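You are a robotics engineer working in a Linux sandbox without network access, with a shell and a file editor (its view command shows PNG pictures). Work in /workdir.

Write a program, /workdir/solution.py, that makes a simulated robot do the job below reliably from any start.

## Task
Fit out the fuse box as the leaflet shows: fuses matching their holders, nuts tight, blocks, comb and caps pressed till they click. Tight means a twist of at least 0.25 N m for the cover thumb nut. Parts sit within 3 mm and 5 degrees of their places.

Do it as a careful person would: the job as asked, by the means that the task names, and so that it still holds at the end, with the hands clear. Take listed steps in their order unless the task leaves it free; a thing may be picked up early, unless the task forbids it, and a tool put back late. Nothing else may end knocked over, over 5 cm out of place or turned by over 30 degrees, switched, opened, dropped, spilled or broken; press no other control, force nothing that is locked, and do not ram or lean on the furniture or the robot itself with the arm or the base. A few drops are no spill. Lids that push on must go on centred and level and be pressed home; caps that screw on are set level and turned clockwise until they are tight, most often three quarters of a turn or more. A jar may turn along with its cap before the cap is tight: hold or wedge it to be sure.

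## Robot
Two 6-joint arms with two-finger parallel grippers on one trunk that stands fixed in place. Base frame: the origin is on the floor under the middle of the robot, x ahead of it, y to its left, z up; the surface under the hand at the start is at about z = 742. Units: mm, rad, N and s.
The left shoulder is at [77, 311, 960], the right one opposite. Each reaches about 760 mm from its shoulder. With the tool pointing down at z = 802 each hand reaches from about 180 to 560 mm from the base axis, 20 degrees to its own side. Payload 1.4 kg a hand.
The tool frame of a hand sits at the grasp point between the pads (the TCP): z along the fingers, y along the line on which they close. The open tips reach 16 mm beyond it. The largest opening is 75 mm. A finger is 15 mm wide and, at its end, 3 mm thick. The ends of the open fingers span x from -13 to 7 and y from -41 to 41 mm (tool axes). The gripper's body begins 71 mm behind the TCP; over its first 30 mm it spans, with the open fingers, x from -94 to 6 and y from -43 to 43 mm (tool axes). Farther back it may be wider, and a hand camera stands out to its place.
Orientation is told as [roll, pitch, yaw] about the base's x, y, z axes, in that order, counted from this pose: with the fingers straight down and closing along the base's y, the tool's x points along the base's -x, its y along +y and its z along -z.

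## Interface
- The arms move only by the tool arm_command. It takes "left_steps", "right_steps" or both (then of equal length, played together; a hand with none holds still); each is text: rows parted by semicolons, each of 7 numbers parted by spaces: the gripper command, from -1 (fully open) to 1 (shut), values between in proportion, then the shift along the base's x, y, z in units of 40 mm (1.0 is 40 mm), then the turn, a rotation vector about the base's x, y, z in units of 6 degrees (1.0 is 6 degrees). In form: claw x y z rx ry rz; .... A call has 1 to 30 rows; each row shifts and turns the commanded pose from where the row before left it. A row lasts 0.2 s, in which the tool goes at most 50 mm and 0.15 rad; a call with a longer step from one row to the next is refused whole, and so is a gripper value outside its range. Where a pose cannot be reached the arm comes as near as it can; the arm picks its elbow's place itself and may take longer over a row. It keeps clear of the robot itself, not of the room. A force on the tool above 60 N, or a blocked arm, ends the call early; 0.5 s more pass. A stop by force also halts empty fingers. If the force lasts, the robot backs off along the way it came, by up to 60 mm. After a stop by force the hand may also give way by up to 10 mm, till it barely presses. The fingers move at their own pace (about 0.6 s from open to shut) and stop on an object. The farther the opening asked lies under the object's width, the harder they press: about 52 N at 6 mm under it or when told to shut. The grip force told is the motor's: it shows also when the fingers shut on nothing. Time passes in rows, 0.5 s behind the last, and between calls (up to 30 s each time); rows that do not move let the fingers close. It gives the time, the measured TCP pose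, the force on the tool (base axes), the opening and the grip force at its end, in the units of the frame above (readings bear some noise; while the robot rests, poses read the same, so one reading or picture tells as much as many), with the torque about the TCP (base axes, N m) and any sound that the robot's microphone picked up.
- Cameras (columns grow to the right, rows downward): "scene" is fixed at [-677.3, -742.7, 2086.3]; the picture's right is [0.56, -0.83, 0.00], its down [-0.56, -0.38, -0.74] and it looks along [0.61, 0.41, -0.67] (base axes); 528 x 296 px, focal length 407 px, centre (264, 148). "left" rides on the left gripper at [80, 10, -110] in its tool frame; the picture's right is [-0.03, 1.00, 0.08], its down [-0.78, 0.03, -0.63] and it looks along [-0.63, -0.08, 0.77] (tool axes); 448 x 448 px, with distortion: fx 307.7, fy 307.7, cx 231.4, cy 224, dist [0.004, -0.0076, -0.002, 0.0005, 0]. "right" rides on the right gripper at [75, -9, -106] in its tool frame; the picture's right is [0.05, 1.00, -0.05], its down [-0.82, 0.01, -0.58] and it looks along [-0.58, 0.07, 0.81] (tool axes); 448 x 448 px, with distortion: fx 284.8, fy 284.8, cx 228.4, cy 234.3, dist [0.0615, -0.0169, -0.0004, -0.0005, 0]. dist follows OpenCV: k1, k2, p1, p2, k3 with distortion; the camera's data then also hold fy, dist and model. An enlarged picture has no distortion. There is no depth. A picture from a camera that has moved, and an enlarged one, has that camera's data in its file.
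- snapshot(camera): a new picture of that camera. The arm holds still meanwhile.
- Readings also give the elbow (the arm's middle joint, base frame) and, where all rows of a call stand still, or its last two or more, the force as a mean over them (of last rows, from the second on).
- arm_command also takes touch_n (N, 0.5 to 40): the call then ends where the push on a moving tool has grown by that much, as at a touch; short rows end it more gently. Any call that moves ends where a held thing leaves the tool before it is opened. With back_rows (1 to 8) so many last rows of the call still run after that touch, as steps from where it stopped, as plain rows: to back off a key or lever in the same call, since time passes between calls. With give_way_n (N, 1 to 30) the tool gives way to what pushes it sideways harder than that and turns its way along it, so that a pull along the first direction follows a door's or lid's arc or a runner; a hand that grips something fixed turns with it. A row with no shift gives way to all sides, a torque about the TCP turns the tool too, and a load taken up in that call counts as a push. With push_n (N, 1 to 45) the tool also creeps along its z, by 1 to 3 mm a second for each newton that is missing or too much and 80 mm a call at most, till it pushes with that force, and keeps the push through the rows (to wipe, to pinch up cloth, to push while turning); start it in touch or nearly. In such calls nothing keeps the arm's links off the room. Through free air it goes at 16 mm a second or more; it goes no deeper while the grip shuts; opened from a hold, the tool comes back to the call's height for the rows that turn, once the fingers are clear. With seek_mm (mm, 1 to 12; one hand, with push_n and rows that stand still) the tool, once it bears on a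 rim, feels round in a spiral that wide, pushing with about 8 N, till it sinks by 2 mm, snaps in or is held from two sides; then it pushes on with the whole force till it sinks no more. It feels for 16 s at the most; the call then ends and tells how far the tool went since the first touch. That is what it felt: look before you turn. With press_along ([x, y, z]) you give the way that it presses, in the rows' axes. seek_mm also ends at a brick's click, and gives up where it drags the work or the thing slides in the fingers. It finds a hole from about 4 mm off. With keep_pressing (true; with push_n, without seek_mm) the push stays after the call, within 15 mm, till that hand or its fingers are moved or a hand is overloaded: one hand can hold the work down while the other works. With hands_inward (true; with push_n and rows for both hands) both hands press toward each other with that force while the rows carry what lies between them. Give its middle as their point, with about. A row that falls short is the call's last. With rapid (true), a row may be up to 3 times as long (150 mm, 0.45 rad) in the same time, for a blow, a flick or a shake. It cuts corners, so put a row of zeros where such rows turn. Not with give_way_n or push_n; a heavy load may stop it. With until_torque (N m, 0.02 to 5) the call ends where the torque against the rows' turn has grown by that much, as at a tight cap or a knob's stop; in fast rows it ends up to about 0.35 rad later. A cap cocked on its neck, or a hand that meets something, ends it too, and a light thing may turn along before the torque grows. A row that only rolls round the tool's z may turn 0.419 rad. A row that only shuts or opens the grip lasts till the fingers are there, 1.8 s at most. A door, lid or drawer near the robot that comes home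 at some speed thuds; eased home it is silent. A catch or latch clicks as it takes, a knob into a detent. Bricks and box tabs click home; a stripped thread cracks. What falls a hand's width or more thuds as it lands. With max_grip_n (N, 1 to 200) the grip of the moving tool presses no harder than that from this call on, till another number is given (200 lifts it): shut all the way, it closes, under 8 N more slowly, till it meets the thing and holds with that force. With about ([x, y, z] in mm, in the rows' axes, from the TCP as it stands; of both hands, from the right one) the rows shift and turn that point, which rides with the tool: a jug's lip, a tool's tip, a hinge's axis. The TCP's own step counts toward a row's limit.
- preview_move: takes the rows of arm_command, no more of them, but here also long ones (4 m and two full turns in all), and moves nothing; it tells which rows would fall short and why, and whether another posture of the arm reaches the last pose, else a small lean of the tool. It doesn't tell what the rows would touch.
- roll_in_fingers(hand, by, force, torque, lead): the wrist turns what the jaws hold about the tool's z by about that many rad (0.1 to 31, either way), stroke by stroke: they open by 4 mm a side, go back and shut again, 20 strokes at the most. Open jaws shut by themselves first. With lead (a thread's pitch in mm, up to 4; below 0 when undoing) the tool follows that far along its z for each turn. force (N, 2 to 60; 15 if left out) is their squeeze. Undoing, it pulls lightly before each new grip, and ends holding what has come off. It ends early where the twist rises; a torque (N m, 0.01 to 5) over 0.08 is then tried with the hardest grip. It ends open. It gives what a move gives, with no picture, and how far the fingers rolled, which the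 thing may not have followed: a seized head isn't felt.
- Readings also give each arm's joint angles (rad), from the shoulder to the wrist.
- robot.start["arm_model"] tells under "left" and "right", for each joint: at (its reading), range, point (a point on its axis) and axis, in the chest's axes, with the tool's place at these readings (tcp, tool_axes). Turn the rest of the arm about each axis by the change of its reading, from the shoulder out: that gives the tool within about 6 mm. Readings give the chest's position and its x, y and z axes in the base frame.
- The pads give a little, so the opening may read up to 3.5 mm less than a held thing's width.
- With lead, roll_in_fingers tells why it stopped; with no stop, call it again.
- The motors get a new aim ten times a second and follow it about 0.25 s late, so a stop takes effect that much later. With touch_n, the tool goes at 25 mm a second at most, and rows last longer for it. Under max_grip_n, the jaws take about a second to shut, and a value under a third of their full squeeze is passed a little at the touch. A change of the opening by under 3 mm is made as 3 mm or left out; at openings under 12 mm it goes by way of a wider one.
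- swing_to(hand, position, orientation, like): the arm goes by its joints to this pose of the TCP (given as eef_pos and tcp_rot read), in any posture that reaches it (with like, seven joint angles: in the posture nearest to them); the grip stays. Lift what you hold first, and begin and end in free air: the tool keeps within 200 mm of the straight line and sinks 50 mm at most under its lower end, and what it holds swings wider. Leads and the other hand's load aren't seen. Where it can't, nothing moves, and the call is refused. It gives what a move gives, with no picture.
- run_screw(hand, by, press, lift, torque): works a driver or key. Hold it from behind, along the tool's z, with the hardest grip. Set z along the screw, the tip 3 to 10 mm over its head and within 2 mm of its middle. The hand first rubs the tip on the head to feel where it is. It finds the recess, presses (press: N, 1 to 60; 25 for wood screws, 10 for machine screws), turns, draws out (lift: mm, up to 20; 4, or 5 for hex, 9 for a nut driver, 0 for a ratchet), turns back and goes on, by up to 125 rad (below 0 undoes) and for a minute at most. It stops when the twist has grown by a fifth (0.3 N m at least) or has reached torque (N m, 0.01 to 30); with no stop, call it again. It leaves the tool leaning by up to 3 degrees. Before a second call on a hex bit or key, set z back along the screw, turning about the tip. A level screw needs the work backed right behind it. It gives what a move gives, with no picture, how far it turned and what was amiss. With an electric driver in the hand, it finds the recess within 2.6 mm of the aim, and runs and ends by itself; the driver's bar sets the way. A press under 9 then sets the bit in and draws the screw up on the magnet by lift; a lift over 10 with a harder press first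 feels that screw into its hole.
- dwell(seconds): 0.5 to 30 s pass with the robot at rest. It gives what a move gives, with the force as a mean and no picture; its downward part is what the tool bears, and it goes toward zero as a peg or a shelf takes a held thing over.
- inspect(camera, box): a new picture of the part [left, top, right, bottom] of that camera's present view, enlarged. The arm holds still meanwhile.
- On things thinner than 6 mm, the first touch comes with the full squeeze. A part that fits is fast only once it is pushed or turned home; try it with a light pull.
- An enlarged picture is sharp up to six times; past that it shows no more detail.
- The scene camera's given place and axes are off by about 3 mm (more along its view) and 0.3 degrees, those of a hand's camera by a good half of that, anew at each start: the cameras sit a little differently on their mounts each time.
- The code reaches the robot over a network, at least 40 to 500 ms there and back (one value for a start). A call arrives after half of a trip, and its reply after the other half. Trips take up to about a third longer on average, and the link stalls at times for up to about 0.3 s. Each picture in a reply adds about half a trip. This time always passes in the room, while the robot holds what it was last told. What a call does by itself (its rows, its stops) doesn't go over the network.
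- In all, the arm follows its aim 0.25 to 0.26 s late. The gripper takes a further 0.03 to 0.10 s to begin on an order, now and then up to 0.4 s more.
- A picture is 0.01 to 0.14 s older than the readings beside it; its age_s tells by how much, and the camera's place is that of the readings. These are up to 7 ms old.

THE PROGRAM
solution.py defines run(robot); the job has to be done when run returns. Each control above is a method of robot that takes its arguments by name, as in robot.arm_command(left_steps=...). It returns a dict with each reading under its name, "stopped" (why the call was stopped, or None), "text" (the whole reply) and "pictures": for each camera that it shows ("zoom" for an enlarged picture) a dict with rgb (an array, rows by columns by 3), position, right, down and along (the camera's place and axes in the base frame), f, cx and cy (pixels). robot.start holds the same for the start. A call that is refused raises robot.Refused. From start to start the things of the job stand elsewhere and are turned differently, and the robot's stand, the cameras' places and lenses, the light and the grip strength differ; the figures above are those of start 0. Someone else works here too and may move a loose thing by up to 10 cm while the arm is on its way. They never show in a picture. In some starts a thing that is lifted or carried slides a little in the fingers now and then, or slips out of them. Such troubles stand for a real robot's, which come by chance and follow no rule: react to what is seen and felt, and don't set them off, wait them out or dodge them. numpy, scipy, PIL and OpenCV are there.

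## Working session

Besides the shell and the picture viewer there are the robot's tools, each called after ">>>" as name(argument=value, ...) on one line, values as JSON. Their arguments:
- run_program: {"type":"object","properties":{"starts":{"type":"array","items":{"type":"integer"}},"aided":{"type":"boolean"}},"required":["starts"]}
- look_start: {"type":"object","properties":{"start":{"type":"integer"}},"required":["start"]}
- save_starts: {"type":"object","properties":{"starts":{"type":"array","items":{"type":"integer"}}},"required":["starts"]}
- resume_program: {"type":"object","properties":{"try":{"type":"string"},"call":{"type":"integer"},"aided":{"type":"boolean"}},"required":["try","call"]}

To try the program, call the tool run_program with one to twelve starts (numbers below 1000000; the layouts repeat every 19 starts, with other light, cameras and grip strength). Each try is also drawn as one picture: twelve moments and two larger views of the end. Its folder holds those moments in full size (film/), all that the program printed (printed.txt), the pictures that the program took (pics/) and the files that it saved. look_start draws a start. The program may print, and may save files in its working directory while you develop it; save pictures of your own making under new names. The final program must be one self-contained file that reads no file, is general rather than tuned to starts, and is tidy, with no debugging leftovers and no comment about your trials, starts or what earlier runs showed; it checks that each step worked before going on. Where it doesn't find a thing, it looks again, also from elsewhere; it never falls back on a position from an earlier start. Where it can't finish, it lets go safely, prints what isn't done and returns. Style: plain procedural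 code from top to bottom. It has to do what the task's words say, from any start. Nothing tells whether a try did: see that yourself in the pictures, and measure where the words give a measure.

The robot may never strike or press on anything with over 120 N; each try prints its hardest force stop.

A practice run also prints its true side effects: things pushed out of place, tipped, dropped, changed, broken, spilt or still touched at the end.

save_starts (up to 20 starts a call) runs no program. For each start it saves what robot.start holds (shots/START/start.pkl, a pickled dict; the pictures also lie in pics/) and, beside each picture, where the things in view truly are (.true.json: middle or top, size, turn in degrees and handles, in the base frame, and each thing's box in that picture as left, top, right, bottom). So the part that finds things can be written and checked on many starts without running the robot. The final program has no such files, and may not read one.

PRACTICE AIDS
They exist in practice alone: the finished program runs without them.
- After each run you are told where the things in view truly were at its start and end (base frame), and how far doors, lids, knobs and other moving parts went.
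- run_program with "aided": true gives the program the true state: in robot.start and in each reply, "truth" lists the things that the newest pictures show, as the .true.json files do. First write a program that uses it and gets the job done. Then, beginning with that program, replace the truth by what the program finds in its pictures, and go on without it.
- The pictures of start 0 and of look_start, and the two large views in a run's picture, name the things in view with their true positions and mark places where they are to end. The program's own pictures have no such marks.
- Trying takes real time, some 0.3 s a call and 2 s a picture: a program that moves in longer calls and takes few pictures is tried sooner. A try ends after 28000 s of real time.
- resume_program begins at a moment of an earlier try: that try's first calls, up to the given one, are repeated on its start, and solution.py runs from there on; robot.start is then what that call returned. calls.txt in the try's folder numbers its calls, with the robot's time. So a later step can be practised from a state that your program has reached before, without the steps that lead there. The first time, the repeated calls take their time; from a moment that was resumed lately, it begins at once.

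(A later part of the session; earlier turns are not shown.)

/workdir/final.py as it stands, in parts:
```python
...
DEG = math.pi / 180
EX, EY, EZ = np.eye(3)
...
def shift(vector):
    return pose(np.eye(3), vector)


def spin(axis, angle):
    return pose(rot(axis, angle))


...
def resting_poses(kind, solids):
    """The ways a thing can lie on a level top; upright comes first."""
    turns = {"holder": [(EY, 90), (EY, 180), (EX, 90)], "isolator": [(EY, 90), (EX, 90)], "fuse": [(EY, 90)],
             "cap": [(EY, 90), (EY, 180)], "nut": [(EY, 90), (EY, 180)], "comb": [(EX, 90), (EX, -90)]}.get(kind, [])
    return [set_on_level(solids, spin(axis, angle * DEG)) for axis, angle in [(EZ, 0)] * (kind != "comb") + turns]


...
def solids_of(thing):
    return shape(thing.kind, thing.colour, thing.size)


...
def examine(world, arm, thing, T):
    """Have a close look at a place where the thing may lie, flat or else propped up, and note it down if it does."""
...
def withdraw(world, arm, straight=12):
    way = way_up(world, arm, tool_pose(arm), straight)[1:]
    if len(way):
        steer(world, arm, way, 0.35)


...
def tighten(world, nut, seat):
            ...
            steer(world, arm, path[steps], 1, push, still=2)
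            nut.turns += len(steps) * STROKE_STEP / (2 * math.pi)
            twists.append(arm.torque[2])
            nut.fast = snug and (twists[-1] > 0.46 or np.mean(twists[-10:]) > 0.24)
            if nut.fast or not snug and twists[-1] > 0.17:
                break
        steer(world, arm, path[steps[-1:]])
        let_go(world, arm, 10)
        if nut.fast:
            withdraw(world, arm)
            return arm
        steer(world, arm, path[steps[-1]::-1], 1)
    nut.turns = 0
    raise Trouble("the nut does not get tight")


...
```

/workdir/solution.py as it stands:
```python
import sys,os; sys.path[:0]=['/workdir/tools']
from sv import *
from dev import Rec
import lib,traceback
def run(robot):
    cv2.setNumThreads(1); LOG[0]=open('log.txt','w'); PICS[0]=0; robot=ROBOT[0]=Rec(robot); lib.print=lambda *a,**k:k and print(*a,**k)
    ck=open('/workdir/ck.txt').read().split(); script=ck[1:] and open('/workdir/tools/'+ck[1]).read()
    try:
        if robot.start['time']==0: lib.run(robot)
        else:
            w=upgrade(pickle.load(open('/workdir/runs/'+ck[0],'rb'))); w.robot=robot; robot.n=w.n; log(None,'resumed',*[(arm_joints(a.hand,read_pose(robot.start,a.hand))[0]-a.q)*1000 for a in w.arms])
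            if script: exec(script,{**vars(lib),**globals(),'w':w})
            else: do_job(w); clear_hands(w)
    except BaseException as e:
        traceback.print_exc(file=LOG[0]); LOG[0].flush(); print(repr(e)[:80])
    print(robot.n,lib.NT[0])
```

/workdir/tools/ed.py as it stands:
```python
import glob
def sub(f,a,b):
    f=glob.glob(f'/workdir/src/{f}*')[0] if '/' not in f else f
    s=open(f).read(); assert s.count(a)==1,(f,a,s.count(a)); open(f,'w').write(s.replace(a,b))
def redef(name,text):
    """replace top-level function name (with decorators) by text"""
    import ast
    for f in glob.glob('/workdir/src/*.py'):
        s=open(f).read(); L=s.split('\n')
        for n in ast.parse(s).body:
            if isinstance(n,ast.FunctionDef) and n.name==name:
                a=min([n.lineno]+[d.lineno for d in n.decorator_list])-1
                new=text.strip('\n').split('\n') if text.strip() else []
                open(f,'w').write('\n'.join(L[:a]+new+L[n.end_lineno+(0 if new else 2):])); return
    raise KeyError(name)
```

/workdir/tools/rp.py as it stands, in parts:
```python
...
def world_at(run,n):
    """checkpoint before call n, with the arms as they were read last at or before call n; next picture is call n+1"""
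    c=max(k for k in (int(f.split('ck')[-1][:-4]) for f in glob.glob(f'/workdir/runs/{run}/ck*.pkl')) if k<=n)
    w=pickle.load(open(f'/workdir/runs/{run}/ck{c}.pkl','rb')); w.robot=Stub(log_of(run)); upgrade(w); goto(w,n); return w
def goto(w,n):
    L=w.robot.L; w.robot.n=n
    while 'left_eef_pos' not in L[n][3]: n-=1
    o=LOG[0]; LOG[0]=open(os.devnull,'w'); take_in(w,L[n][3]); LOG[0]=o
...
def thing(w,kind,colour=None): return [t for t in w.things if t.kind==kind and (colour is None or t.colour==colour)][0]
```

View /tmp/a.png

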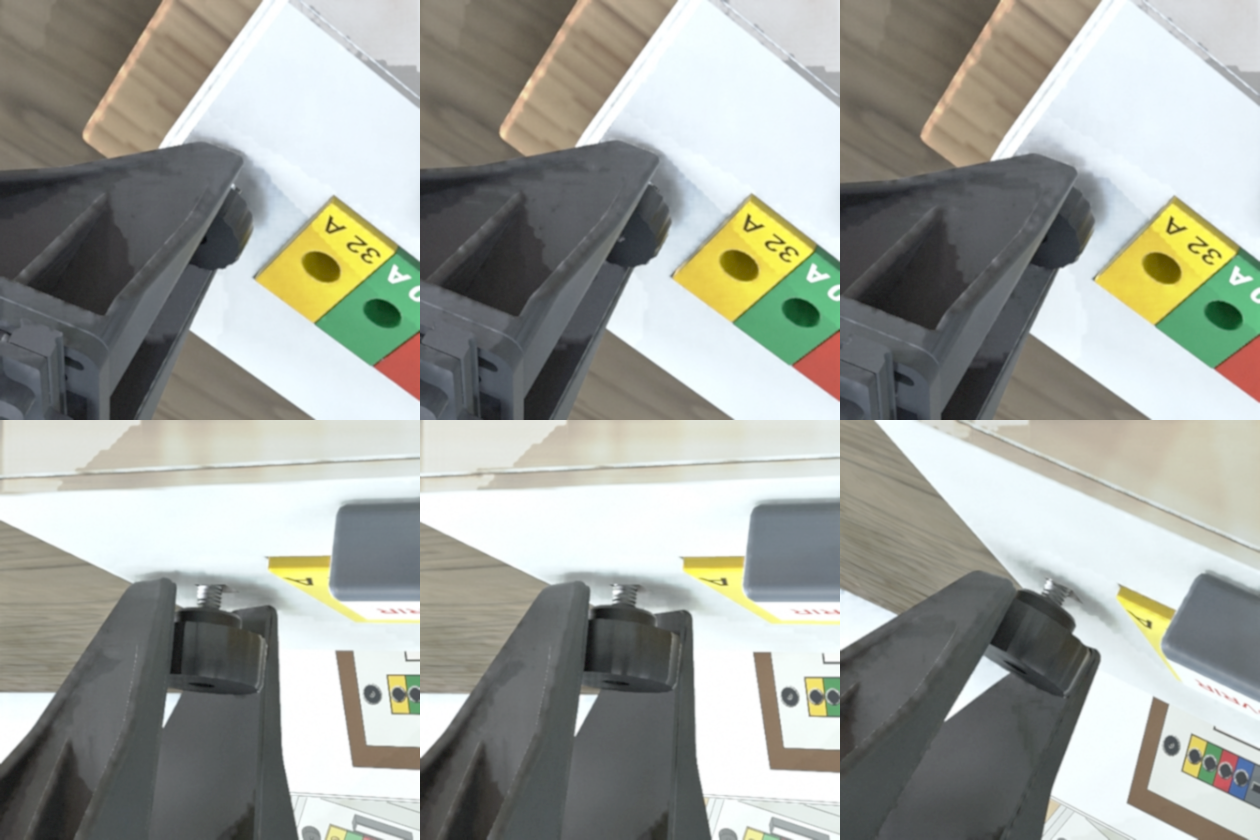

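```bash
cd /workdir; grep -l crack runs/*/log.txt; cat > /tmp/e.py <<'E'
import sys; sys.path.insert(0,'/workdir/tools')
from ed import *
sub('k_mount','''        if nut.fast:
            withdraw(world, arm)
''','''        if nut.fast:
            print(f"Tight after {nut.turns:.1f} turns, at {max(twists):.2f} N m.")
            withdraw(world, arm)
''')
E
python3 /tmp/e.py; python3 tools/build.py; cp -r src src_053; cp final.py solution.py; python3 -c "
import ast;ast.parse(open('solution.py').read())"; grep -n "def turn_nut" -A48 solution.py; cat > /tmp/t.py <<'E'
import sys; sys.path[:0]=['/workdir/tools']
from rp import *
w=world_at('051_start401',1501); t=thing(w,'fuse','green'); sol=solids_of(t)
for h in range(0,180,15):
    goto(w,1501); examine(w,w.arms[0],t,shift((348,386,w.table_z))@spin(EZ,h*DEG)@resting_poses('fuse',sol)[1]); print(h,t.T is not None and np.degrees(np.arctan2(t.T[1,2],t.T[0,2])).round())
E
python3 /tmp/t.py 2>&1 | grep -v examine | tr '\n' ';'
```

```text
lines 2329 undefined {'trouble'} unused set() long 0
undefined in persist {'trouble'}
undefined in run {'trouble'}
2014:def turn_nut(world, arm, nut, path, snug):
2015-    """Make one stroke. Returns the twists felt, and the poses passed. The hand bears down on the nut meanwhile,
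2016-    which keeps the box from turning along."""
2017-    stride, push = (1, 18) if snug else (3, 18) if nut.turns > 4.5 else (11, 10)
2018-    settle(world, arm, path[0], 1.5, 3)
2019-    set_opening(world, arm, 0, max_grip_n=200 if snug else 25)
2020-    twists = []
2021-    for steps in np.array_split(range(len(path)), math.ceil(len(path) / stride)):
2022-        if arm.gap < 20 or nut.turns > 14:
2023-            nut.turns = 0
2024-            raise Trouble("the nut does not get tight")
2025-        steer(world, arm, path[steps], 1, push, still=2)
2026-        nut.turns += len(steps) * STROKE_STEP / (2 * math.pi)
2027-        twists.append(arm.torque[2])
2028-        if twists[-1] > (0.46 if snug else 0.17) or np.greater(twists, 0.22).sum() > 7:
2029-            break
2030-    steer(world, arm, path[steps[-1:]])
2031-    let_go(world, arm, 10)
2032-    return twists, path[:steps[-1] + 1]
2033-
2034-
2035-def tighten(world, nut, seat):
2036-    """Run a nut down its stud with a grip that slips once it is down, then pull it tight with the hardest grip.
2037-    Rubbing fingers feel a twist too, so the nut counts as tight only if it resists from the very start of a stroke."""
2038-    nut.T = world.box.T @ seat
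2039-    arm, stroke = max(((arm, longest_stroke(world, arm, nut)) for arm in world.arms), key=lambda option: len(option[1]))
2040-    if len(stroke) < 6:
2041-        raise Trouble("no hand has room to turn the nut")
2042-    arm.opening, snug = 40, False
2043-    come_over(world, arm, nut.T @ stroke[0], 20)
2044-    path = measure(world, [arm], nut, [1] * 6)[0] @ seat @ stroke
2045-    settle(world, arm, shift(20 * EZ) @ path[0], 1.2)
2046-    while True:
2047-        twists, passed = turn_nut(world, arm, nut, shift(max(5.5 - THREAD_PITCH * nut.turns, 2) * EZ) @ path, snug)
2048-        nut.fast = snug and max(twists[:4]) > 0.3
2049-        if nut.fast:
2050-            print(f"Tight after {nut.turns:.1f} turns, at {max(twists):.2f} N m.")
2051-            withdraw(world, arm)
2052-            return arm
2053-        snug = nut.turns > 9 or max(twists[-6:]) > 0.17
2054-        steer(world, arm, passed[::-1], 1)
2055-
2056-
2057-def mount(world, arm, seat):
2058-    thing, observer = arm.held, other_arm(world, arm)
2059-    height = STRAIGHT[thing.kind] * world.size
2060-    beside = shift(4 * (thing.kind == "holder") * EX) @ seat
2061-    come_over(world, arm, world.box.T @ beside @ arm.grasp, height)
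2062-    box, part = measure(world, [arm], thing, IN_HAND_SPREAD)
0 False;15 False;30 False;45 False;60 False;75 False;90 False;105 133.0;120 133.0;135 135.0;150 136.0;165 False;
```

>>> run_program(starts=[410,411,412,413,414,415,416,417,418,419,420,421])

```text
start 410: the simulator could not run this start; take another

start 411: the simulator could not run this start; take another

start 412: the simulator could not run this start; take another

start 413: the simulator could not run this start; take another

start 414: the simulator could not run this start; take another

start 415: the simulator could not run this start; take another

start 416: the simulator could not run this start; take another

start 417: the simulator could not run this start; take another

start 418: the simulator could not run this start; take another

start 419: the simulator could not run this start; take another

start 420: the simulator could not run this start; take another

start 421: the simulator could not run this start; take another
```

```bash
cd /workdir; ls runs | tail -15; ls runs/053* 2>/dev/null | head; df -h /workdir /tmp | cat; free -m; du -sh runs; ps aux --sort=-%mem | head -5 | cut -c1-160
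```

```text
051_start423
051_start427
052_start407
053_start410
053_start411
053_start412
053_start413
053_start414
053_start415
053_start416
053_start417
053_start418
053_start419
053_start420
053_start421
runs/053_start410:
pics
printed.txt
solution.py

runs/053_start411:
pics
printed.txt
solution.py

Filesystem      Size  Used Avail Use% Mounted on
/dev/vda        252G   20G   62G  25% /
/dev/vda        252G   20G   62G  25% /
               total        used        free      shared  buff/cache   available
Mem:            3984         415        3031          13         833        3569
Swap:              0           0           0
19G	runs
USER       PID %CPU %MEM    VSZ   RSS TTY      STAT START   TIME COMMAND
root         1  0.6  0.4  70372 16504 ?        S<Ll Jan04  11:47 /process_api --firecracker-init --addr 0.0.0.0:2024 --max-ws-buffer-size 32768 --block-local-co
agent      451  0.0  0.1   6188  5224 ?        Ss   Jan04   0:01 bash /dev/fd/3
agent    21418  0.0  0.1   7112  4232 ?        R    20:18   0:00 ps aux --sort=-%mem
```

```bash
cd /workdir; for r in runs/053_*; do echo $r $(ls $r/pics | wc -l) $(stat -c %y $r/solution.py | cut -c12-19) $(stat -c %y $r/pics | cut -c12-19) $(stat -c %y $r/printed.txt | cut -c12-19) "$(head -c 200 $r/printed.txt)"; done
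```

```text
runs/053_start410 300 20:05:06 20:18:25 20:16:02 Trying again: the fingers closed to 0.0 mm, not on the nut
runs/053_start411 278 20:06:37 20:18:12 20:06:37 
runs/053_start412 316 20:05:51 20:18:30 20:17:19 Trying again: the fingers closed to 0.0 mm, not on the comb
runs/053_start413 286 20:06:38 20:18:31 20:06:38 
runs/053_start414 278 20:06:36 20:18:23 20:06:37 
runs/053_start415 348 20:05:06 20:18:31 20:16:47 Fitted: isolator
runs/053_start416 314 20:05:05 20:18:08 20:05:06 
runs/053_start417 430 20:05:05 20:18:28 20:05:06 
runs/053_start418 290 20:06:36 20:18:26 20:06:36 
runs/053_start419 294 20:05:51 20:18:26 20:05:51 
runs/053_start420 302 20:05:52 20:18:08 20:05:53 
runs/053_start421 306 20:05:51 20:18:26 20:05:51 
```

>>> run_program(starts=[429,430,431,432,433,434,435,436,437,438,439,440])

```text
start 429: the program ran to its end; ended at 2417 s after 1737 calls; force stops 0; side effects: none; picture: runs/054_start429/film.png
truly, at the start (base frame, mm): green cartridge fuse middle [652.0, 309.0, 765.0], turned -172.0 degrees; fuse box cover middle [646.0, -351.0, 768.0], turned -19.0 degrees; blue fuse holder middle [503.0, 512.0, 757.0], turned 102.0 degrees; fuse cap middle [367.0, -469.0, 757.0], turned -142.0 degrees; red fuse holder middle [274.0, 423.0, 757.0], turned 167.0 degrees; fuse cap middle [370.0, -265.0, 757.0], turned -176.0 degrees; green fuse holder middle [360.0, 169.0, 757.0], turned -22.0 degrees; fuse cap middle [443.0, -490.0, 757.0], turned -37.0 degrees; yellow fuse holder middle [652.0, 17.0, 757.0], turned -179.0 degrees; fuse cap middle [427.0, -166.0, 757.0], turned -111.0 degrees; isolator block middle [284.0, 284.0, 763.0], turned -112.0 degrees; busbar comb middle [606.0, 348.0, 751.0], turned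 -84.0 degrees; cover thumb nut middle [625.0, -228.0, 753.0], turned 179.0 degrees; cover thumb nut middle [395.0, -57.0, 753.0], turned -157.0 degrees; fuse box base middle [511.0, -8.0, 789.0], turned -85.0 degrees; fuse rack middle [519.0, 252.0, 756.0], turned -91.0 degrees
truly, at the end (base frame, mm): fuse box cover middle [501.0, -14.0, 810.0], turned -86.0 degrees; blue fuse holder middle [500.0, 1.0, 795.0], turned -86.0 degrees; fuse cap middle [503.0, -40.0, 831.0], turned -98.0 degrees; red fuse holder middle [502.0, -20.0, 795.0], turned -86.0 degrees; fuse cap middle [501.0, -20.0, 831.0], turned 79.0 degrees; green fuse holder middle [503.0, -40.0, 795.0], turned -86.0 degrees; fuse cap middle [504.0, -61.0, 831.0], turned -143.0 degrees; yellow fuse holder middle [504.0, -61.0, 795.0], turned -86.0 degrees; fuse cap middle [500.0, 1.0, 831.0], turned -120.0 degrees; isolator block middle [498.0, 28.0, 800.0], turned -86.0 degrees; busbar comb middle [536.0, -14.0, 802.0], turned -86.0 degrees; cover thumb nut middle [507.0, -93.0, 825.0], turned 120.0 degrees; cover thumb nut middle [495.0, 67.0, 825.0], turned -68.0 degrees
Fitted: isolator
Fitted: blue holder
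Fitted: red holder
Fitted: green holder
Trying again: stopped in row 4 (left hand): the held thing left the tool; the commanded pose is now the measured one
Fitted: yellow holder
Fitted: comb
Fitted: cover
Tight after 5.6 turns, at 0.52 N m.
Fitted: nut
Tight after 5.5 turns, at 0.49 N m.
Fitted: nut
Fitted: blue fuse
Fitted: red fuse
Fitted: green fuse
Fitted: yellow fuse
Fitted: cap
Fitted: cap
Fitted: cap
Fitted: cap
The fuse box is fitted out.

start 430: the program ran to its end; ended at 2498 s after 1652 calls; force stops 0; side effects: none; picture: runs/054_start430/film.png
truly, at the start (base frame, mm): blue cartridge fuse middle [477.0, 283.0, 753.0], turned 169.0 degrees; red cartridge fuse middle [689.0, -109.0, 753.0], turned -171.0 degrees; yellow cartridge fuse middle [471.0, 384.0, 753.0], turned -135.0 degrees; fuse box cover middle [615.0, -296.0, 757.0], turned -108.0 degrees; blue fuse holder middle [348.0, 65.0, 744.0], turned -168.0 degrees; red fuse holder middle [533.0, 380.0, 744.0], turned -175.0 degrees; fuse cap middle [745.0, -437.0, 744.0], turned -105.0 degrees; green fuse holder middle [382.0, 313.0, 744.0], turned 70.0 degrees; fuse cap middle [409.0, -439.0, 744.0], turned -74.0 degrees; yellow fuse holder middle [452.0, 505.0, 744.0], turned 134.0 degrees; isolator block middle [512.0, 194.0, 752.0], turned -174.0 degrees; busbar comb middle [698.0, 445.0, 738.0], turned -132.0 degrees; cover thumb nut middle [433.0, -189.0, 741.0], turned 24.0 degrees; cover thumb nut middle [599.0, -504.0, 741.0], turned -12.0 degrees; fuse box base middle [537.0, -16.0, 779.0], turned -88.0 degrees; fuse rack middle [645.0, 254.0, 744.0], turned -84.0 degrees
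truly, at the end (base frame, mm): blue cartridge fuse middle [527.0, -6.0, 809.0], turned 146.0 degrees; red cartridge fuse middle [527.0, -28.0, 809.0], turned 97.0 degrees; yellow cartridge fuse middle [526.0, -72.0, 809.0], turned -167.0 degrees; fuse box cover middle [528.0, -20.0, 803.0], turned -91.0 degrees; blue fuse holder middle [527.0, -5.0, 786.0], turned -91.0 degrees; fuse cap middle [526.0, -73.0, 825.0], turned -73.0 degrees; red fuse holder middle [528.0, -28.0, 786.0], turned -91.0 degrees; fuse cap middle [527.0, -51.0, 825.0], turned 75.0 degrees; green fuse holder middle [527.0, -51.0, 786.0], turned -91.0 degrees; fuse cap middle [527.0, -5.0, 825.0], turned 11.0 degrees; yellow fuse holder middle [526.0, -73.0, 786.0], turned -91.0 degrees; fuse cap middle [528.0, -28.0, 825.0], turned -175.0 degrees; isolator block middle [529.0, 24.0, 791.0], turned -91.0 degrees; cover thumb nut middle [530.0, 67.0, 819.0], turned 30.0 degrees; cover thumb nut middle [526.0, -108.0, 819.0], turned 62.0 degrees
Fitted: isolator
Fitted: blue holder
Fitted: red holder
Fitted: green holder
Fitted: yellow holder
Fitted: comb
Fitted: cover
Tight after 6.2 turns, at 0.51 N m.
Fitted: nut
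Tight after 6.2 turns, at 0.51 N m.
Fitted: nut
Fitted: blue fuse
Fitted: red fuse
Fitted: green fuse
Fitted: yellow fuse
Fitted: cap
Fitted: cap
Fitted: cap
Fitted: cap
The fuse box is fitted out.

start 431: the program ran to its end; ended at 6599 s after 3802 calls; force stops 0; side effects: none; picture: runs/054_start431/film.png
truly, at the start (base frame, mm): blue cartridge fuse middle [503.0, 304.0, 763.0], turned 79.0 degrees; red cartridge fuse middle [377.0, 275.0, 763.0], turned 75.0 degrees; green cartridge fuse middle [328.0, 349.0, 763.0], turned -23.0 degrees; yellow cartridge fuse middle [362.0, 176.0, 763.0], turned -34.0 degrees; fuse box cover middle [637.0, -204.0, 766.0], turned -75.0 degrees; blue fuse holder middle [613.0, 550.0, 755.0], turned -141.0 degrees; fuse cap middle [465.0, -183.0, 754.0], turned 9.0 degrees; red fuse holder middle [415.0, 505.0, 755.0], turned -177.0 degrees; fuse cap middle [446.0, -298.0, 754.0], turned -152.0 degrees; green fuse holder middle [309.0, 118.0, 755.0], turned 10.0 degrees; fuse cap middle [433.0, -391.0, 754.0], turned -142.0 degrees; yellow fuse holder middle [403.0, 360.0, 771.0], turned -101.0 degrees; fuse cap middle [548.0, -342.0, 754.0], turned 6.0 degrees; isolator block middle [483.0, 234.0, 775.0], turned -90.0 degrees; busbar comb middle [757.0, 339.0, 749.0], turned 47.0 degrees; cover thumb nut middle [374.0, 8.0, 751.0], turned 156.0 degrees
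truly, at the end (base frame, mm): red cartridge fuse middle [501.0, 60.0, 816.0], turned -103.0 degrees; green cartridge fuse middle [502.0, 39.0, 816.0], turned -143.0 degrees; yellow cartridge fuse middle [503.0, 17.0, 816.0], turned 79.0 degrees; fuse box cover middle [502.0, 68.0, 810.0], turned -88.0 degrees; blue fuse holder middle [501.0, 82.0, 794.0], turned -88.0 degrees; fuse cap middle [501.0, 82.0, 832.0], turned 97.0 degrees; red fuse holder middle [501.0, 60.0, 795.0], turned -88.0 degrees; fuse cap middle [502.0, 39.0, 832.0], turned 53.0 degrees; green fuse holder middle [502.0, 39.0, 795.0], turned -88.0 degrees; fuse cap middle [503.0, 17.0, 832.0], turned 76.0 degrees; yellow fuse holder middle [503.0, 17.0, 795.0], turned -88.0 degrees; fuse cap middle [501.0, 60.0, 832.0], turned 94.0 degrees; isolator block middle [500.0, 110.0, 799.0], turned -88.0 degrees; busbar comb middle [538.0, 65.0, 802.0], turned -89.0 degrees; cover thumb nut middle [505.0, -16.0, 826.0], turned -45.0 degrees; cover thumb nut middle [499.0, 150.0, 826.0], turned -133.0 degrees
Fitted: isolator
Fitted: blue holder
Fitted: red holder
Trying again: stopped in row 3 (left hand): the held thing left the tool; the commanded pose is now the measured one
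Trying again: stopped in row 5 (right hand): the held thing left the tool; the commanded pose is now the measured one
Trying again: the green holder could not be brought to its seat
Fitted: green holder
Fitted: yellow holder
Fitted: comb
Fitted: cover
Tight after 6.5 turns, at 0.47 N m.
Fitted: nut
Tight after 6.4 turns, at 0.63 N m.
Fitted: nut
Fitted: blue fuse
Fitted: red fuse
Fitted: green fuse
Fitted: yellow fuse
Fitted: cap
Fitted: cap
Fitted: cap
Fitted: cap
The fuse box is fitted out.

start 432: the program ran to its end; ended at 2644 s after 1645 calls; force stops 1, the hardest at 60 N; side effects: none; picture: runs/054_start432/film.png
truly, at the start (base frame, mm): red cartridge fuse middle [479.0, 218.0, 750.0], turned -174.0 degrees; green cartridge fuse middle [535.0, 149.0, 750.0], turned -119.0 degrees; fuse box cover middle [515.0, -287.0, 753.0], turned -95.0 degrees; blue fuse holder middle [319.0, 328.0, 741.0], turned 46.0 degrees; fuse cap middle [288.0, -270.0, 741.0], turned -157.0 degrees; red fuse holder middle [574.0, 493.0, 741.0], turned 153.0 degrees; fuse cap middle [691.0, -459.0, 741.0], turned -118.0 degrees; green fuse holder middle [253.0, 72.0, 741.0], turned -34.0 degrees; fuse cap middle [516.0, -520.0, 741.0], turned 18.0 degrees; yellow fuse holder middle [467.0, 336.0, 741.0], turned -16.0 degrees; fuse cap middle [329.0, -363.0, 741.0], turned -48.0 degrees; isolator block middle [466.0, 154.0, 762.0], turned -82.0 degrees; busbar comb middle [767.0, 329.0, 736.0], turned 156.0 degrees; cover thumb nut middle [371.0, -230.0, 738.0], turned -117.0 degrees; fuse box base middle [512.0, -38.0, 776.0], turned -93.0 degrees; fuse rack middle [608.0, 209.0, 741.0], turned -93.0 degrees
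truly, at the end (base frame, mm): red cartridge fuse middle [505.0, -46.0, 805.0], turned -50.0 degrees; green cartridge fuse middle [503.0, -68.0, 805.0], turned -138.0 degrees; fuse box cover middle [506.0, -39.0, 799.0], turned -92.0 degrees; blue fuse holder middle [506.0, -24.0, 782.0], turned -93.0 degrees; fuse cap middle [504.0, -90.0, 821.0], turned 137.0 degrees; red fuse holder middle [505.0, -46.0, 782.0], turned -93.0 degrees; fuse cap middle [505.0, -46.0, 821.0], turned 171.0 degrees; green fuse holder middle [504.0, -68.0, 782.0], turned -93.0 degrees; fuse cap middle [506.0, -24.0, 821.0], turned -119.0 degrees; yellow fuse holder middle [504.0, -90.0, 782.0], turned -93.0 degrees; fuse cap middle [504.0, -68.0, 821.0], turned -102.0 degrees; isolator block middle [507.0, 5.0, 787.0], turned -93.0 degrees; busbar comb middle [543.0, -44.0, 790.0], turned -93.0 degrees; cover thumb nut middle [502.0, -124.0, 814.0], turned 61.0 degrees; cover thumb nut middle [509.0, 47.0, 814.0], turned -6.0 degrees
Fitted: isolator
Fitted: blue holder
Fitted: red holder
Trying again: stopped in row 4 (right hand): the force on the tool passed its limit at 60 N (the readings are from after the stop); the commanded pose is now the measured one
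Fitted: green holder
Fitted: yellow holder
Fitted: comb
Fitted: cover
Tight after 7.0 turns, at 0.54 N m.
Fitted: nut
Tight after 6.9 turns, at 0.63 N m.
Fitted: nut
Fitted: blue fuse
Fitted: red fuse
Fitted: green fuse
Fitted: yellow fuse
Fitted: cap
Fitted: cap
Fitted: cap
Fitted: cap
The fuse box is fitted out.

start 433: the program ran to its end; ended at 2773 s after 1663 calls; force stops 1, the hardest at 60 N; side effects: none; picture: runs/054_start433/film.png
truly, at the start (base frame, mm): blue cartridge fuse middle [750.0, 316.0, 754.0], turned -109.0 degrees; red cartridge fuse middle [705.0, 345.0, 754.0], turned -90.0 degrees; green cartridge fuse middle [531.0, 203.0, 754.0], turned 15.0 degrees; yellow cartridge fuse middle [680.0, 473.0, 754.0], turned 170.0 degrees; fuse box cover middle [496.0, -247.0, 758.0], turned -109.0 degrees; blue fuse holder middle [386.0, 182.0, 746.0], turned 168.0 degrees; fuse cap middle [355.0, -318.0, 746.0], turned -18.0 degrees; red fuse holder middle [376.0, 512.0, 746.0], turned -132.0 degrees; fuse cap middle [261.0, -28.0, 746.0], turned 157.0 degrees; green fuse holder middle [263.0, 279.0, 746.0], turned -84.0 degrees; fuse cap middle [309.0, -140.0, 746.0], turned 168.0 degrees; yellow fuse holder middle [491.0, 308.0, 762.0], turned -92.0 degrees; fuse cap middle [572.0, -382.0, 746.0], turned 124.0 degrees; isolator block middle [425.0, 408.0, 753.0], turned 81.0 degrees; busbar comb middle [652.0, 13.0, 740.0], turned -109.0 degrees; cover thumb nut middle [409.0, -373.0, 742.0], turned 12.0 degrees
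truly, at the end (base frame, mm): blue cartridge fuse middle [505.0, 49.0, 810.0], turned -172.0 degrees; red cartridge fuse middle [505.0, 27.0, 810.0], turned 114.0 degrees; green cartridge fuse middle [505.0, 5.0, 810.0], turned 158.0 degrees; yellow cartridge fuse middle [504.0, -17.0, 810.0], turned 14.0 degrees; fuse box cover middle [506.0, 35.0, 804.0], turned -91.0 degrees; blue fuse holder middle [505.0, 50.0, 787.0], turned -91.0 degrees; fuse cap middle [506.0, 28.0, 826.0], turned -21.0 degrees; red fuse holder middle [506.0, 28.0, 787.0], turned -91.0 degrees; fuse cap middle [505.0, 5.0, 826.0], turned -27.0 degrees; green fuse holder middle [505.0, 5.0, 787.0], turned -91.0 degrees; fuse cap middle [505.0, 49.0, 826.0], turned 45.0 degrees; yellow fuse holder middle [504.0, -17.0, 787.0], turned -91.0 degrees; fuse cap middle [504.0, -17.0, 826.0], turned -60.0 degrees; isolator block middle [506.0, 79.0, 792.0], turned -91.0 degrees; busbar comb middle [543.0, 30.0, 795.0], turned -91.0 degrees; cover thumb nut middle [507.0, 121.0, 820.0], turned -51.0 degrees
Fitted: isolator
Fitted: blue holder
Fitted: red holder
Trying again: stopped in row 6 (left hand): the force on the tool passed its limit at 60 N (the readings are from after the stop); the commanded pose is now the measured one
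Fitted: green holder
Fitted: yellow holder
Fitted: comb
Fitted: cover
Tight after 7.5 turns, at 0.49 N m.
Fitted: nut
Tight after 7.5 turns, at 0.52 N m.
Fitted: nut
Fitted: blue fuse
Fitted: red fuse
Fitted: green fuse
Fitted: yellow fuse
Fitted: cap
Fitted: cap
Fitted: cap
Fitted: cap
The fuse box is fitted out.

start 434: the program ran to its end; ended at 2850 s after 1533 calls; force stops 0; side effects: none; picture: runs/054_start434/film.png
truly, at the start (base frame, mm): blue cartridge fuse middle [400.0, 411.0, 754.0], turned -156.0 degrees; red cartridge fuse middle [657.0, 208.0, 754.0], turned 176.0 degrees; green cartridge fuse middle [702.0, 193.0, 754.0], turned 128.0 degrees; yellow cartridge fuse middle [711.0, 88.0, 754.0], turned -27.0 degrees; fuse box cover middle [572.0, -135.0, 757.0], turned -80.0 degrees; blue fuse holder middle [425.0, 351.0, 746.0], turned 102.0 degrees; fuse cap middle [396.0, -3.0, 745.0], turned 59.0 degrees; red fuse holder middle [367.0, 529.0, 746.0], turned -115.0 degrees; fuse cap middle [652.0, -283.0, 745.0], turned -173.0 degrees; green fuse holder middle [317.0, 374.0, 746.0], turned -65.0 degrees; fuse cap middle [413.0, -94.0, 745.0], turned -12.0 degrees; yellow fuse holder middle [302.0, 264.0, 746.0], turned 128.0 degrees; fuse cap middle [365.0, -261.0, 745.0], turned 154.0 degrees; isolator block middle [459.0, 276.0, 766.0], turned -80.0 degrees; busbar comb middle [514.0, 593.0, 740.0], turned -17.0 degrees; cover thumb nut middle [428.0, -181.0, 742.0], turned 88.0 degrees
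truly, at the end (base frame, mm): blue cartridge fuse middle [500.0, 118.0, 806.0], turned 10.0 degrees; red cartridge fuse middle [506.0, 98.0, 806.0], turned 81.0 degrees; green cartridge fuse middle [510.0, 76.0, 806.0], turned 45.0 degrees; yellow cartridge fuse middle [514.0, 56.0, 806.0], turned 60.0 degrees; fuse box cover middle [504.0, 104.0, 801.0], turned -76.0 degrees; blue fuse holder middle [500.0, 118.0, 785.0], turned -76.0 degrees; fuse cap middle [506.0, 98.0, 822.0], turned 40.0 degrees; red fuse holder middle [506.0, 98.0, 785.0], turned -76.0 degrees; fuse cap middle [510.0, 77.0, 822.0], turned -78.0 degrees; green fuse holder middle [510.0, 77.0, 785.0], turned -76.0 degrees; fuse cap middle [500.0, 118.0, 822.0], turned -6.0 degrees; yellow fuse holder middle [515.0, 56.0, 785.0], turned -76.0 degrees; fuse cap middle [515.0, 56.0, 822.0], turned 3.0 degrees; isolator block middle [493.0, 145.0, 789.0], turned -76.0 degrees; busbar comb middle [539.0, 109.0, 792.0], turned -76.0 degrees; cover thumb nut middle [524.0, 24.0, 816.0], turned 83.0 degrees
Fitted: isolator
Fitted: blue holder
Fitted: red holder
Fitted: green holder
Fitted: yellow holder
Fitted: comb
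Fitted: cover
Tight after 5.4 turns, at 0.51 N m.
Fitted: nut
Tight after 5.4 turns, at 0.51 N m.
Fitted: nut
Fitted: blue fuse
Fitted: red fuse
Fitted: green fuse
Fitted: yellow fuse
Fitted: cap
Fitted: cap
Fitted: cap
Fitted: cap
The fuse box is fitted out.

start 435: the program ran to its end; ended at 2745 s after 1962 calls; force stops 0; side effects: none; picture: runs/054_start435/film.png
truly, at the start (base frame, mm): blue cartridge fuse middle [501.0, 358.0, 756.0], turned -115.0 degrees; red cartridge fuse middle [708.0, -207.0, 756.0], turned -52.0 degrees; green cartridge fuse middle [458.0, 270.0, 756.0], turned -96.0 degrees; yellow cartridge fuse middle [622.0, 392.0, 756.0], turned -50.0 degrees; fuse box cover middle [678.0, -357.0, 760.0], turned -79.0 degrees; blue fuse holder middle [475.0, 405.0, 748.0], turned 67.0 degrees; fuse cap middle [415.0, -364.0, 748.0], turned 32.0 degrees; red fuse holder middle [411.0, 289.0, 748.0], turned 3.0 degrees; fuse cap middle [424.0, -32.0, 748.0], turned -172.0 degrees; green fuse holder middle [766.0, 427.0, 748.0], turned -172.0 degrees; fuse cap middle [418.0, -263.0, 748.0], turned 8.0 degrees; yellow fuse holder middle [517.0, 130.0, 748.0], turned 159.0 degrees; fuse cap middle [427.0, -432.0, 748.0], turned -179.0 degrees; isolator block middle [385.0, 56.0, 755.0], turned -148.0 degrees; busbar comb middle [765.0, 197.0, 743.0], turned 12.0 degrees; cover thumb nut middle [437.0, -92.0, 745.0], turned -51.0 degrees
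truly, at the end (base frame, mm): blue cartridge fuse middle [562.0, -94.0, 808.0], turned 171.0 degrees; green cartridge fuse middle [551.0, -133.0, 808.0], turned -156.0 degrees; yellow cartridge fuse middle [545.0, -153.0, 808.0], turned 44.0 degrees; fuse box cover middle [559.0, -109.0, 802.0], turned -107.0 degrees; blue fuse holder middle [563.0, -94.0, 787.0], turned -107.0 degrees; fuse cap middle [545.0, -154.0, 823.0], turned 34.0 degrees; red fuse holder middle [558.0, -114.0, 787.0], turned -107.0 degrees; fuse cap middle [563.0, -94.0, 823.0], turned -164.0 degrees; green fuse holder middle [551.0, -134.0, 787.0], turned -107.0 degrees; fuse cap middle [551.0, -134.0, 823.0], turned -6.0 degrees; yellow fuse holder middle [545.0, -154.0, 787.0], turned -107.0 degrees; fuse cap middle [558.0, -114.0, 823.0], turned -168.0 degrees; isolator block middle [571.0, -68.0, 791.0], turned -107.0 degrees; busbar comb middle [592.0, -121.0, 794.0], turned -107.0 degrees; cover thumb nut middle [583.0, -31.0, 817.0], turned 136.0 degrees; cover thumb nut middle [536.0, -185.0, 817.0], turned 157.0 degrees
Fitted: isolator
Fitted: blue holder
Fitted: red holder
Fitted: green holder
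Fitted: yellow holder
Fitted: comb
Fitted: cover
Tight after 7.7 turns, at 0.56 N m.
Fitted: nut
Trying again: the arm did not get there
Tight after 7.7 turns, at 0.48 N m.
Fitted: nut
Fitted: blue fuse
Fitted: red fuse
Fitted: green fuse
Fitted: yellow fuse
Fitted: cap
Fitted: cap
Fitted: cap
Fitted: cap
The fuse box is fitted out.

start 436: the program ran to its end; ended at 3124 s after 2029 calls; force stops 0; side effects: none; picture: runs/054_start436/film.png
truly, at the start (base frame, mm): blue cartridge fuse middle [413.0, -144.0, 748.0], turned 130.0 degrees; red cartridge fuse middle [660.0, -214.0, 748.0], turned 111.0 degrees; green cartridge fuse middle [762.0, 298.0, 748.0], turned 129.0 degrees; fuse box cover middle [673.0, -403.0, 752.0], turned -112.0 degrees; blue fuse holder middle [487.0, 155.0, 741.0], turned -69.0 degrees; fuse cap middle [394.0, -479.0, 740.0], turned -56.0 degrees; red fuse holder middle [394.0, 19.0, 741.0], turned 169.0 degrees; fuse cap middle [413.0, -359.0, 740.0], turned 91.0 degrees; green fuse holder middle [509.0, 64.0, 756.0], turned 79.0 degrees; fuse cap middle [458.0, -377.0, 740.0], turned -26.0 degrees; yellow fuse holder middle [362.0, 207.0, 741.0], turned 115.0 degrees; fuse cap middle [460.0, -519.0, 740.0], turned 123.0 degrees; isolator block middle [436.0, 329.0, 760.0], turned 78.0 degrees; busbar comb middle [491.0, 444.0, 735.0], turned 37.0 degrees; cover thumb nut middle [236.0, -457.0, 737.0], turned -157.0 degrees; cover thumb nut middle [441.0, -315.0, 737.0], turned 93.0 degrees
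truly, at the end (base frame, mm): green cartridge fuse middle [547.0, -126.0, 801.0], turned 101.0 degrees; fuse box cover middle [548.0, -99.0, 795.0], turned -89.0 degrees; blue fuse holder middle [547.0, -84.0, 780.0], turned -89.0 degrees; fuse cap middle [547.0, -105.0, 816.0], turned -18.0 degrees; red fuse holder middle [547.0, -105.0, 780.0], turned -89.0 degrees; fuse cap middle [547.0, -126.0, 816.0], turned -20.0 degrees; green fuse holder middle [547.0, -126.0, 780.0], turned -89.0 degrees; fuse cap middle [548.0, -147.0, 816.0], turned -165.0 degrees; yellow fuse holder middle [548.0, -147.0, 780.0], turned -89.0 degrees; fuse cap middle [547.0, -84.0, 816.0], turned 14.0 degrees; isolator block middle [546.0, -56.0, 784.0], turned -89.0 degrees; busbar comb middle [583.0, -101.0, 787.0], turned -89.0 degrees; cover thumb nut middle [549.0, -180.0, 810.0], turned 114.0 degrees; cover thumb nut middle [546.0, -17.0, 810.0], turned 126.0 degrees
Fitted: isolator
Fitted: blue holder
Fitted: red holder
Fitted: green holder
Fitted: yellow holder
Fitted: comb
Fitted: cover
Tight after 5.9 turns, at 0.49 N m.
Fitted: nut
Tight after 6.1 turns, at 0.52 N m.
Fitted: nut
Fitted: blue fuse
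Fitted: red fuse
Fitted: green fuse
Fitted: yellow fuse
Fitted: cap
Fitted: cap
Fitted: cap
Fitted: cap
The fuse box is fitted out.

start 437: the program ran to its end; ended at 1124 s after 635 calls; force stops 0; side effects: none; picture: runs/054_start437/film.png
truly, at the start (base frame, mm): blue cartridge fuse middle [261.0, 94.0, 761.0], turned -180.0 degrees; red cartridge fuse middle [489.0, 199.0, 761.0], turned 162.0 degrees; green cartridge fuse middle [432.0, 102.0, 761.0], turned 7.0 degrees; yellow cartridge fuse middle [516.0, 254.0, 761.0], turned -91.0 degrees; fuse box cover middle [516.0, -317.0, 765.0], turned -105.0 degrees; blue fuse holder middle [341.0, 170.0, 753.0], turned -3.0 degrees; fuse cap middle [419.0, -169.0, 753.0], turned 125.0 degrees; red fuse holder middle [413.0, 289.0, 753.0], turned -28.0 degrees; green fuse holder middle [613.0, 391.0, 753.0], turned 39.0 degrees; fuse cap middle [338.0, -144.0, 753.0], turned -1.0 degrees; yellow fuse holder middle [397.0, 25.0, 753.0], turned -1.0 degrees; fuse cap middle [324.0, -280.0, 753.0], turned 19.0 degrees; isolator block middle [494.0, 139.0, 774.0], turned -99.0 degrees; busbar comb middle [713.0, 249.0, 747.0], turned 68.0 degrees; cover thumb nut middle [395.0, -278.0, 749.0], turned -25.0 degrees; fuse rack middle [635.0, 212.0, 752.0], turned -91.0 degrees
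truly, at the end (base frame, mm): blue cartridge fuse middle [261.0, 94.0, 761.0], turned -180.0 degrees; red cartridge fuse middle [489.0, 199.0, 761.0], turned 162.0 degrees; green cartridge fuse middle [359.0, 377.0, 761.0], turned -99.0 degrees; yellow cartridge fuse middle [516.0, 254.0, 761.0], turned -91.0 degrees; fuse box cover middle [516.0, -317.0, 765.0], turned -105.0 degrees; blue fuse holder middle [341.0, 170.0, 753.0], turned -3.0 degrees; red fuse holder middle [413.0, 289.0, 753.0], turned -28.0 degrees; green fuse holder middle [613.0, 391.0, 753.0], turned 39.0 degrees; yellow fuse holder middle [286.0, -462.0, 753.0], turned -152.0 degrees; fuse cap middle [324.0, -280.0, 753.0], turned 19.0 degrees; isolator block middle [494.0, 139.0, 774.0], turned -99.0 degrees; busbar comb middle [713.0, 249.0, 747.0], turned 68.0 degrees
Trying again: no hand reaches the cap
Trying again: no hand reaches the cap
Trying again: no hand reaches the cap
Trying again: no hand reaches the cap
Trying again: no hand reaches the cap
Trying again: no hand reaches the cap
Trying again: no hand reaches the cap
Trying again: no hand reaches the cap
Trying again: no hand reaches the cap
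Stopped: no hand reaches the cap
Not fitted: cover, blue holder, red holder, green holder, yellow holder, isolator, comb, blue fuse, red fuse, green fuse, yellow fuse, cap, cap, cap, cap, nut, nut

start 438: the program ran to its end; ended at 3680 s after 2772 calls; force stops 0; side effects: none; picture: runs/054_start438/film.png
truly, at the start (base frame, mm): blue cartridge fuse middle [575.0, 506.0, 754.0], turned 88.0 degrees; red cartridge fuse middle [351.0, 164.0, 754.0], turned 94.0 degrees; green cartridge fuse middle [373.0, 309.0, 754.0], turned 36.0 degrees; yellow cartridge fuse middle [528.0, 420.0, 754.0], turned -110.0 degrees; fuse box cover middle [543.0, -195.0, 758.0], turned -77.0 degrees; blue fuse holder middle [459.0, 473.0, 745.0], turned -92.0 degrees; fuse cap middle [457.0, -249.0, 745.0], turned 135.0 degrees; red fuse holder middle [436.0, 368.0, 745.0], turned 96.0 degrees; fuse cap middle [382.0, 184.0, 745.0], turned 81.0 degrees; green fuse holder middle [268.0, 365.0, 745.0], turned 174.0 degrees; yellow fuse holder middle [614.0, 569.0, 745.0], turned -79.0 degrees; fuse cap middle [379.0, -44.0, 745.0], turned -69.0 degrees; isolator block middle [488.0, 275.0, 767.0], turned -108.0 degrees; busbar comb middle [731.0, 316.0, 739.0], turned 59.0 degrees; cover thumb nut middle [363.0, -251.0, 741.0], turned -57.0 degrees; cover thumb nut middle [666.0, 212.0, 741.0], turned -95.0 degrees
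truly, at the end (base frame, mm): blue cartridge fuse middle [575.0, 506.0, 754.0], turned 88.0 degrees; red cartridge fuse middle [339.0, 439.0, 754.0], turned -98.0 degrees; green cartridge fuse middle [373.0, 309.0, 754.0], turned 36.0 degrees; yellow cartridge fuse middle [528.0, 420.0, 754.0], turned -110.0 degrees; fuse box cover middle [543.0, -195.0, 758.0], turned -77.0 degrees; blue fuse holder middle [455.0, 99.0, 789.0], turned -90.0 degrees; fuse cap middle [457.0, -249.0, 745.0], turned 135.0 degrees; red fuse holder middle [455.0, 75.0, 789.0], turned -90.0 degrees; fuse cap middle [343.0, 380.0, 745.0], turned 178.0 degrees; green fuse holder middle [455.0, 51.0, 789.0], turned -90.0 degrees; fuse cap middle [466.0, -402.0, 745.0], turned -6.0 degrees; yellow fuse holder middle [455.0, 28.0, 789.0], turned -90.0 degrees; fuse cap middle [359.0, -381.0, 745.0], turned -1.0 degrees; isolator block middle [454.0, 130.0, 794.0], turned -90.0 degrees; busbar comb middle [289.0, -481.0, 747.0], turned -98.0 degrees; cover thumb nut middle [363.0, -251.0, 741.0], turned -57.0 degrees
Fitted: isolator
Fitted: blue holder
Fitted: red holder
Fitted: green holder
Fitted: yellow holder
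Trying again: stopped in row 1 (left hand): the held thing left the tool; the commanded pose is now the measured one
Trying again: the fingers closed to 0.0 mm, not on the comb
Trying again: the fingers closed to 2.8 mm, not on the comb
Trying again: the comb does not go home
Trying again: not found: comb
Trying again: not found: comb
Trying again: not found: comb
Trying again: not found: comb
Trying again: not found: comb
Stopped: not found: comb
Not fitted: cover, comb, blue fuse, red fuse, green fuse, yellow fuse, cap, cap, cap, cap, nut, nut

start 439: the program ran to its end; ended at 2730 s after 1672 calls; force stops 0; side effects: none; picture: runs/054_start439/film.png
truly, at the start (base frame, mm): blue cartridge fuse middle [466.0, 400.0, 754.0], turned -46.0 degrees; red cartridge fuse middle [444.0, 588.0, 754.0], turned -2.0 degrees; green cartridge fuse middle [418.0, 646.0, 754.0], turned -116.0 degrees; yellow cartridge fuse middle [289.0, 185.0, 754.0], turned 39.0 degrees; fuse box cover middle [530.0, -152.0, 758.0], turned -79.0 degrees; blue fuse holder middle [413.0, 466.0, 762.0], turned -77.0 degrees; fuse cap middle [631.0, 232.0, 746.0], turned 128.0 degrees; red fuse holder middle [442.0, 316.0, 762.0], turned -53.0 degrees; fuse cap middle [644.0, 2.0, 746.0], turned -54.0 degrees; green fuse holder middle [576.0, 547.0, 746.0], turned -81.0 degrees; fuse cap middle [366.0, -207.0, 746.0], turned -3.0 degrees; yellow fuse holder middle [308.0, 539.0, 746.0], turned -58.0 degrees; fuse cap middle [497.0, -313.0, 746.0], turned 67.0 degrees; isolator block middle [283.0, 373.0, 753.0], turned 78.0 degrees; busbar comb middle [692.0, 450.0, 740.0], turned -3.0 degrees; cover thumb nut middle [376.0, -78.0, 742.0], turned 99.0 degrees
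truly, at the end (base frame, mm): blue cartridge fuse middle [508.0, 134.0, 809.0], turned 91.0 degrees; yellow cartridge fuse middle [511.0, 67.0, 809.0], turned -35.0 degrees; fuse box cover middle [510.0, 119.0, 803.0], turned -88.0 degrees; blue fuse holder middle [508.0, 133.0, 787.0], turned -88.0 degrees; fuse cap middle [511.0, 67.0, 826.0], turned 61.0 degrees; red fuse holder middle [509.0, 111.0, 787.0], turned -88.0 degrees; fuse cap middle [509.0, 111.0, 826.0], turned 34.0 degrees; green fuse holder middle [510.0, 89.0, 787.0], turned -88.0 degrees; fuse cap middle [508.0, 133.0, 826.0], turned 14.0 degrees; yellow fuse holder middle [511.0, 67.0, 787.0], turned -88.0 degrees; fuse cap middle [510.0, 89.0, 826.0], turned 122.0 degrees; isolator block middle [507.0, 163.0, 792.0], turned -88.0 degrees; cover thumb nut middle [506.0, 204.0, 819.0], turned 133.0 degrees; cover thumb nut middle [512.0, 33.0, 819.0], turned 86.0 degrees
Fitted: isolator
Fitted: blue holder
Fitted: red holder
Fitted: green holder
Fitted: yellow holder
Fitted: comb
Trying again: stopped in row 1 (right hand): the held thing left the tool; the commanded pose is now the measured one
Fitted: cover
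Tight after 7.3 turns, at 0.51 N m.
Fitted: nut
Tight after 7.4 turns, at 0.49 N m.
Fitted: nut
Fitted: blue fuse
Fitted: red fuse
Fitted: green fuse
Fitted: yellow fuse
Fitted: cap
Fitted: cap
Fitted: cap
Fitted: cap
The fuse box is fitted out.

start 440: the program ran to its end; ended at 2854 s after 1794 calls; force stops 0; side effects: none; picture: runs/054_start440/film.png
truly, at the start (base frame, mm): blue cartridge fuse middle [473.0, 571.0, 755.0], turned -37.0 degrees; red cartridge fuse middle [744.0, 141.0, 755.0], turned 169.0 degrees; green cartridge fuse middle [426.0, 454.0, 755.0], turned 8.0 degrees; yellow cartridge fuse middle [412.0, 397.0, 755.0], turned -107.0 degrees; fuse box cover middle [609.0, -160.0, 759.0], turned -84.0 degrees; blue fuse holder middle [340.0, 527.0, 747.0], turned -3.0 degrees; fuse cap middle [717.0, -72.0, 746.0], turned -124.0 degrees; red fuse holder middle [420.0, 306.0, 747.0], turned 2.0 degrees; fuse cap middle [741.0, -273.0, 746.0], turned -118.0 degrees; green fuse holder middle [436.0, 81.0, 747.0], turned 138.0 degrees; yellow fuse holder middle [670.0, 605.0, 747.0], turned -149.0 degrees; fuse cap middle [439.0, -301.0, 746.0], turned 118.0 degrees; isolator block middle [520.0, 297.0, 768.0], turned -98.0 degrees; busbar comb middle [506.0, 408.0, 741.0], turned 143.0 degrees; cover thumb nut middle [586.0, -303.0, 743.0], turned -44.0 degrees; cover thumb nut middle [479.0, -46.0, 743.0], turned -47.0 degrees
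truly, at the end (base frame, mm): blue cartridge fuse middle [585.0, 136.0, 811.0], turned 84.0 degrees; green cartridge fuse middle [587.0, 91.0, 811.0], turned 130.0 degrees; yellow cartridge fuse middle [587.0, 68.0, 811.0], turned 124.0 degrees; fuse box cover middle [587.0, 121.0, 805.0], turned -88.0 degrees; blue fuse holder middle [586.0, 135.0, 788.0], turned -88.0 degrees; fuse cap middle [587.0, 90.0, 827.0], turned 16.0 degrees; red fuse holder middle [586.0, 113.0, 788.0], turned -88.0 degrees; fuse cap middle [586.0, 135.0, 827.0], turned 148.0 degrees; green fuse holder middle [587.0, 90.0, 788.0], turned -88.0 degrees; fuse cap middle [587.0, 113.0, 827.0], turned -54.0 degrees; yellow fuse holder middle [588.0, 68.0, 788.0], turned -88.0 degrees; fuse cap middle [588.0, 68.0, 827.0], turned 148.0 degrees; isolator block middle [585.0, 165.0, 793.0], turned -88.0 degrees; busbar comb middle [625.0, 118.0, 796.0], turned -89.0 degrees; cover thumb nut middle [590.0, 33.0, 821.0], turned -128.0 degrees; cover thumb nut middle [584.0, 207.0, 821.0], turned 61.0 degrees
Fitted: isolator
Fitted: blue holder
Fitted: red holder
Fitted: green holder
Fitted: yellow holder
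Fitted: comb
Fitted: cover
Tight after 6.0 turns, at 0.34 N m.
Fitted: nut
Tight after 6.1 turns, at 0.46 N m.
Fitted: nut
Fitted: blue fuse
Fitted: red fuse
Fitted: green fuse
Fitted: yellow fuse
Fitted: cap
Fitted: cap
Trying again: that is out of the right arm's reach
Fitted: cap
Fitted: cap
The fuse box is fitted out.
```

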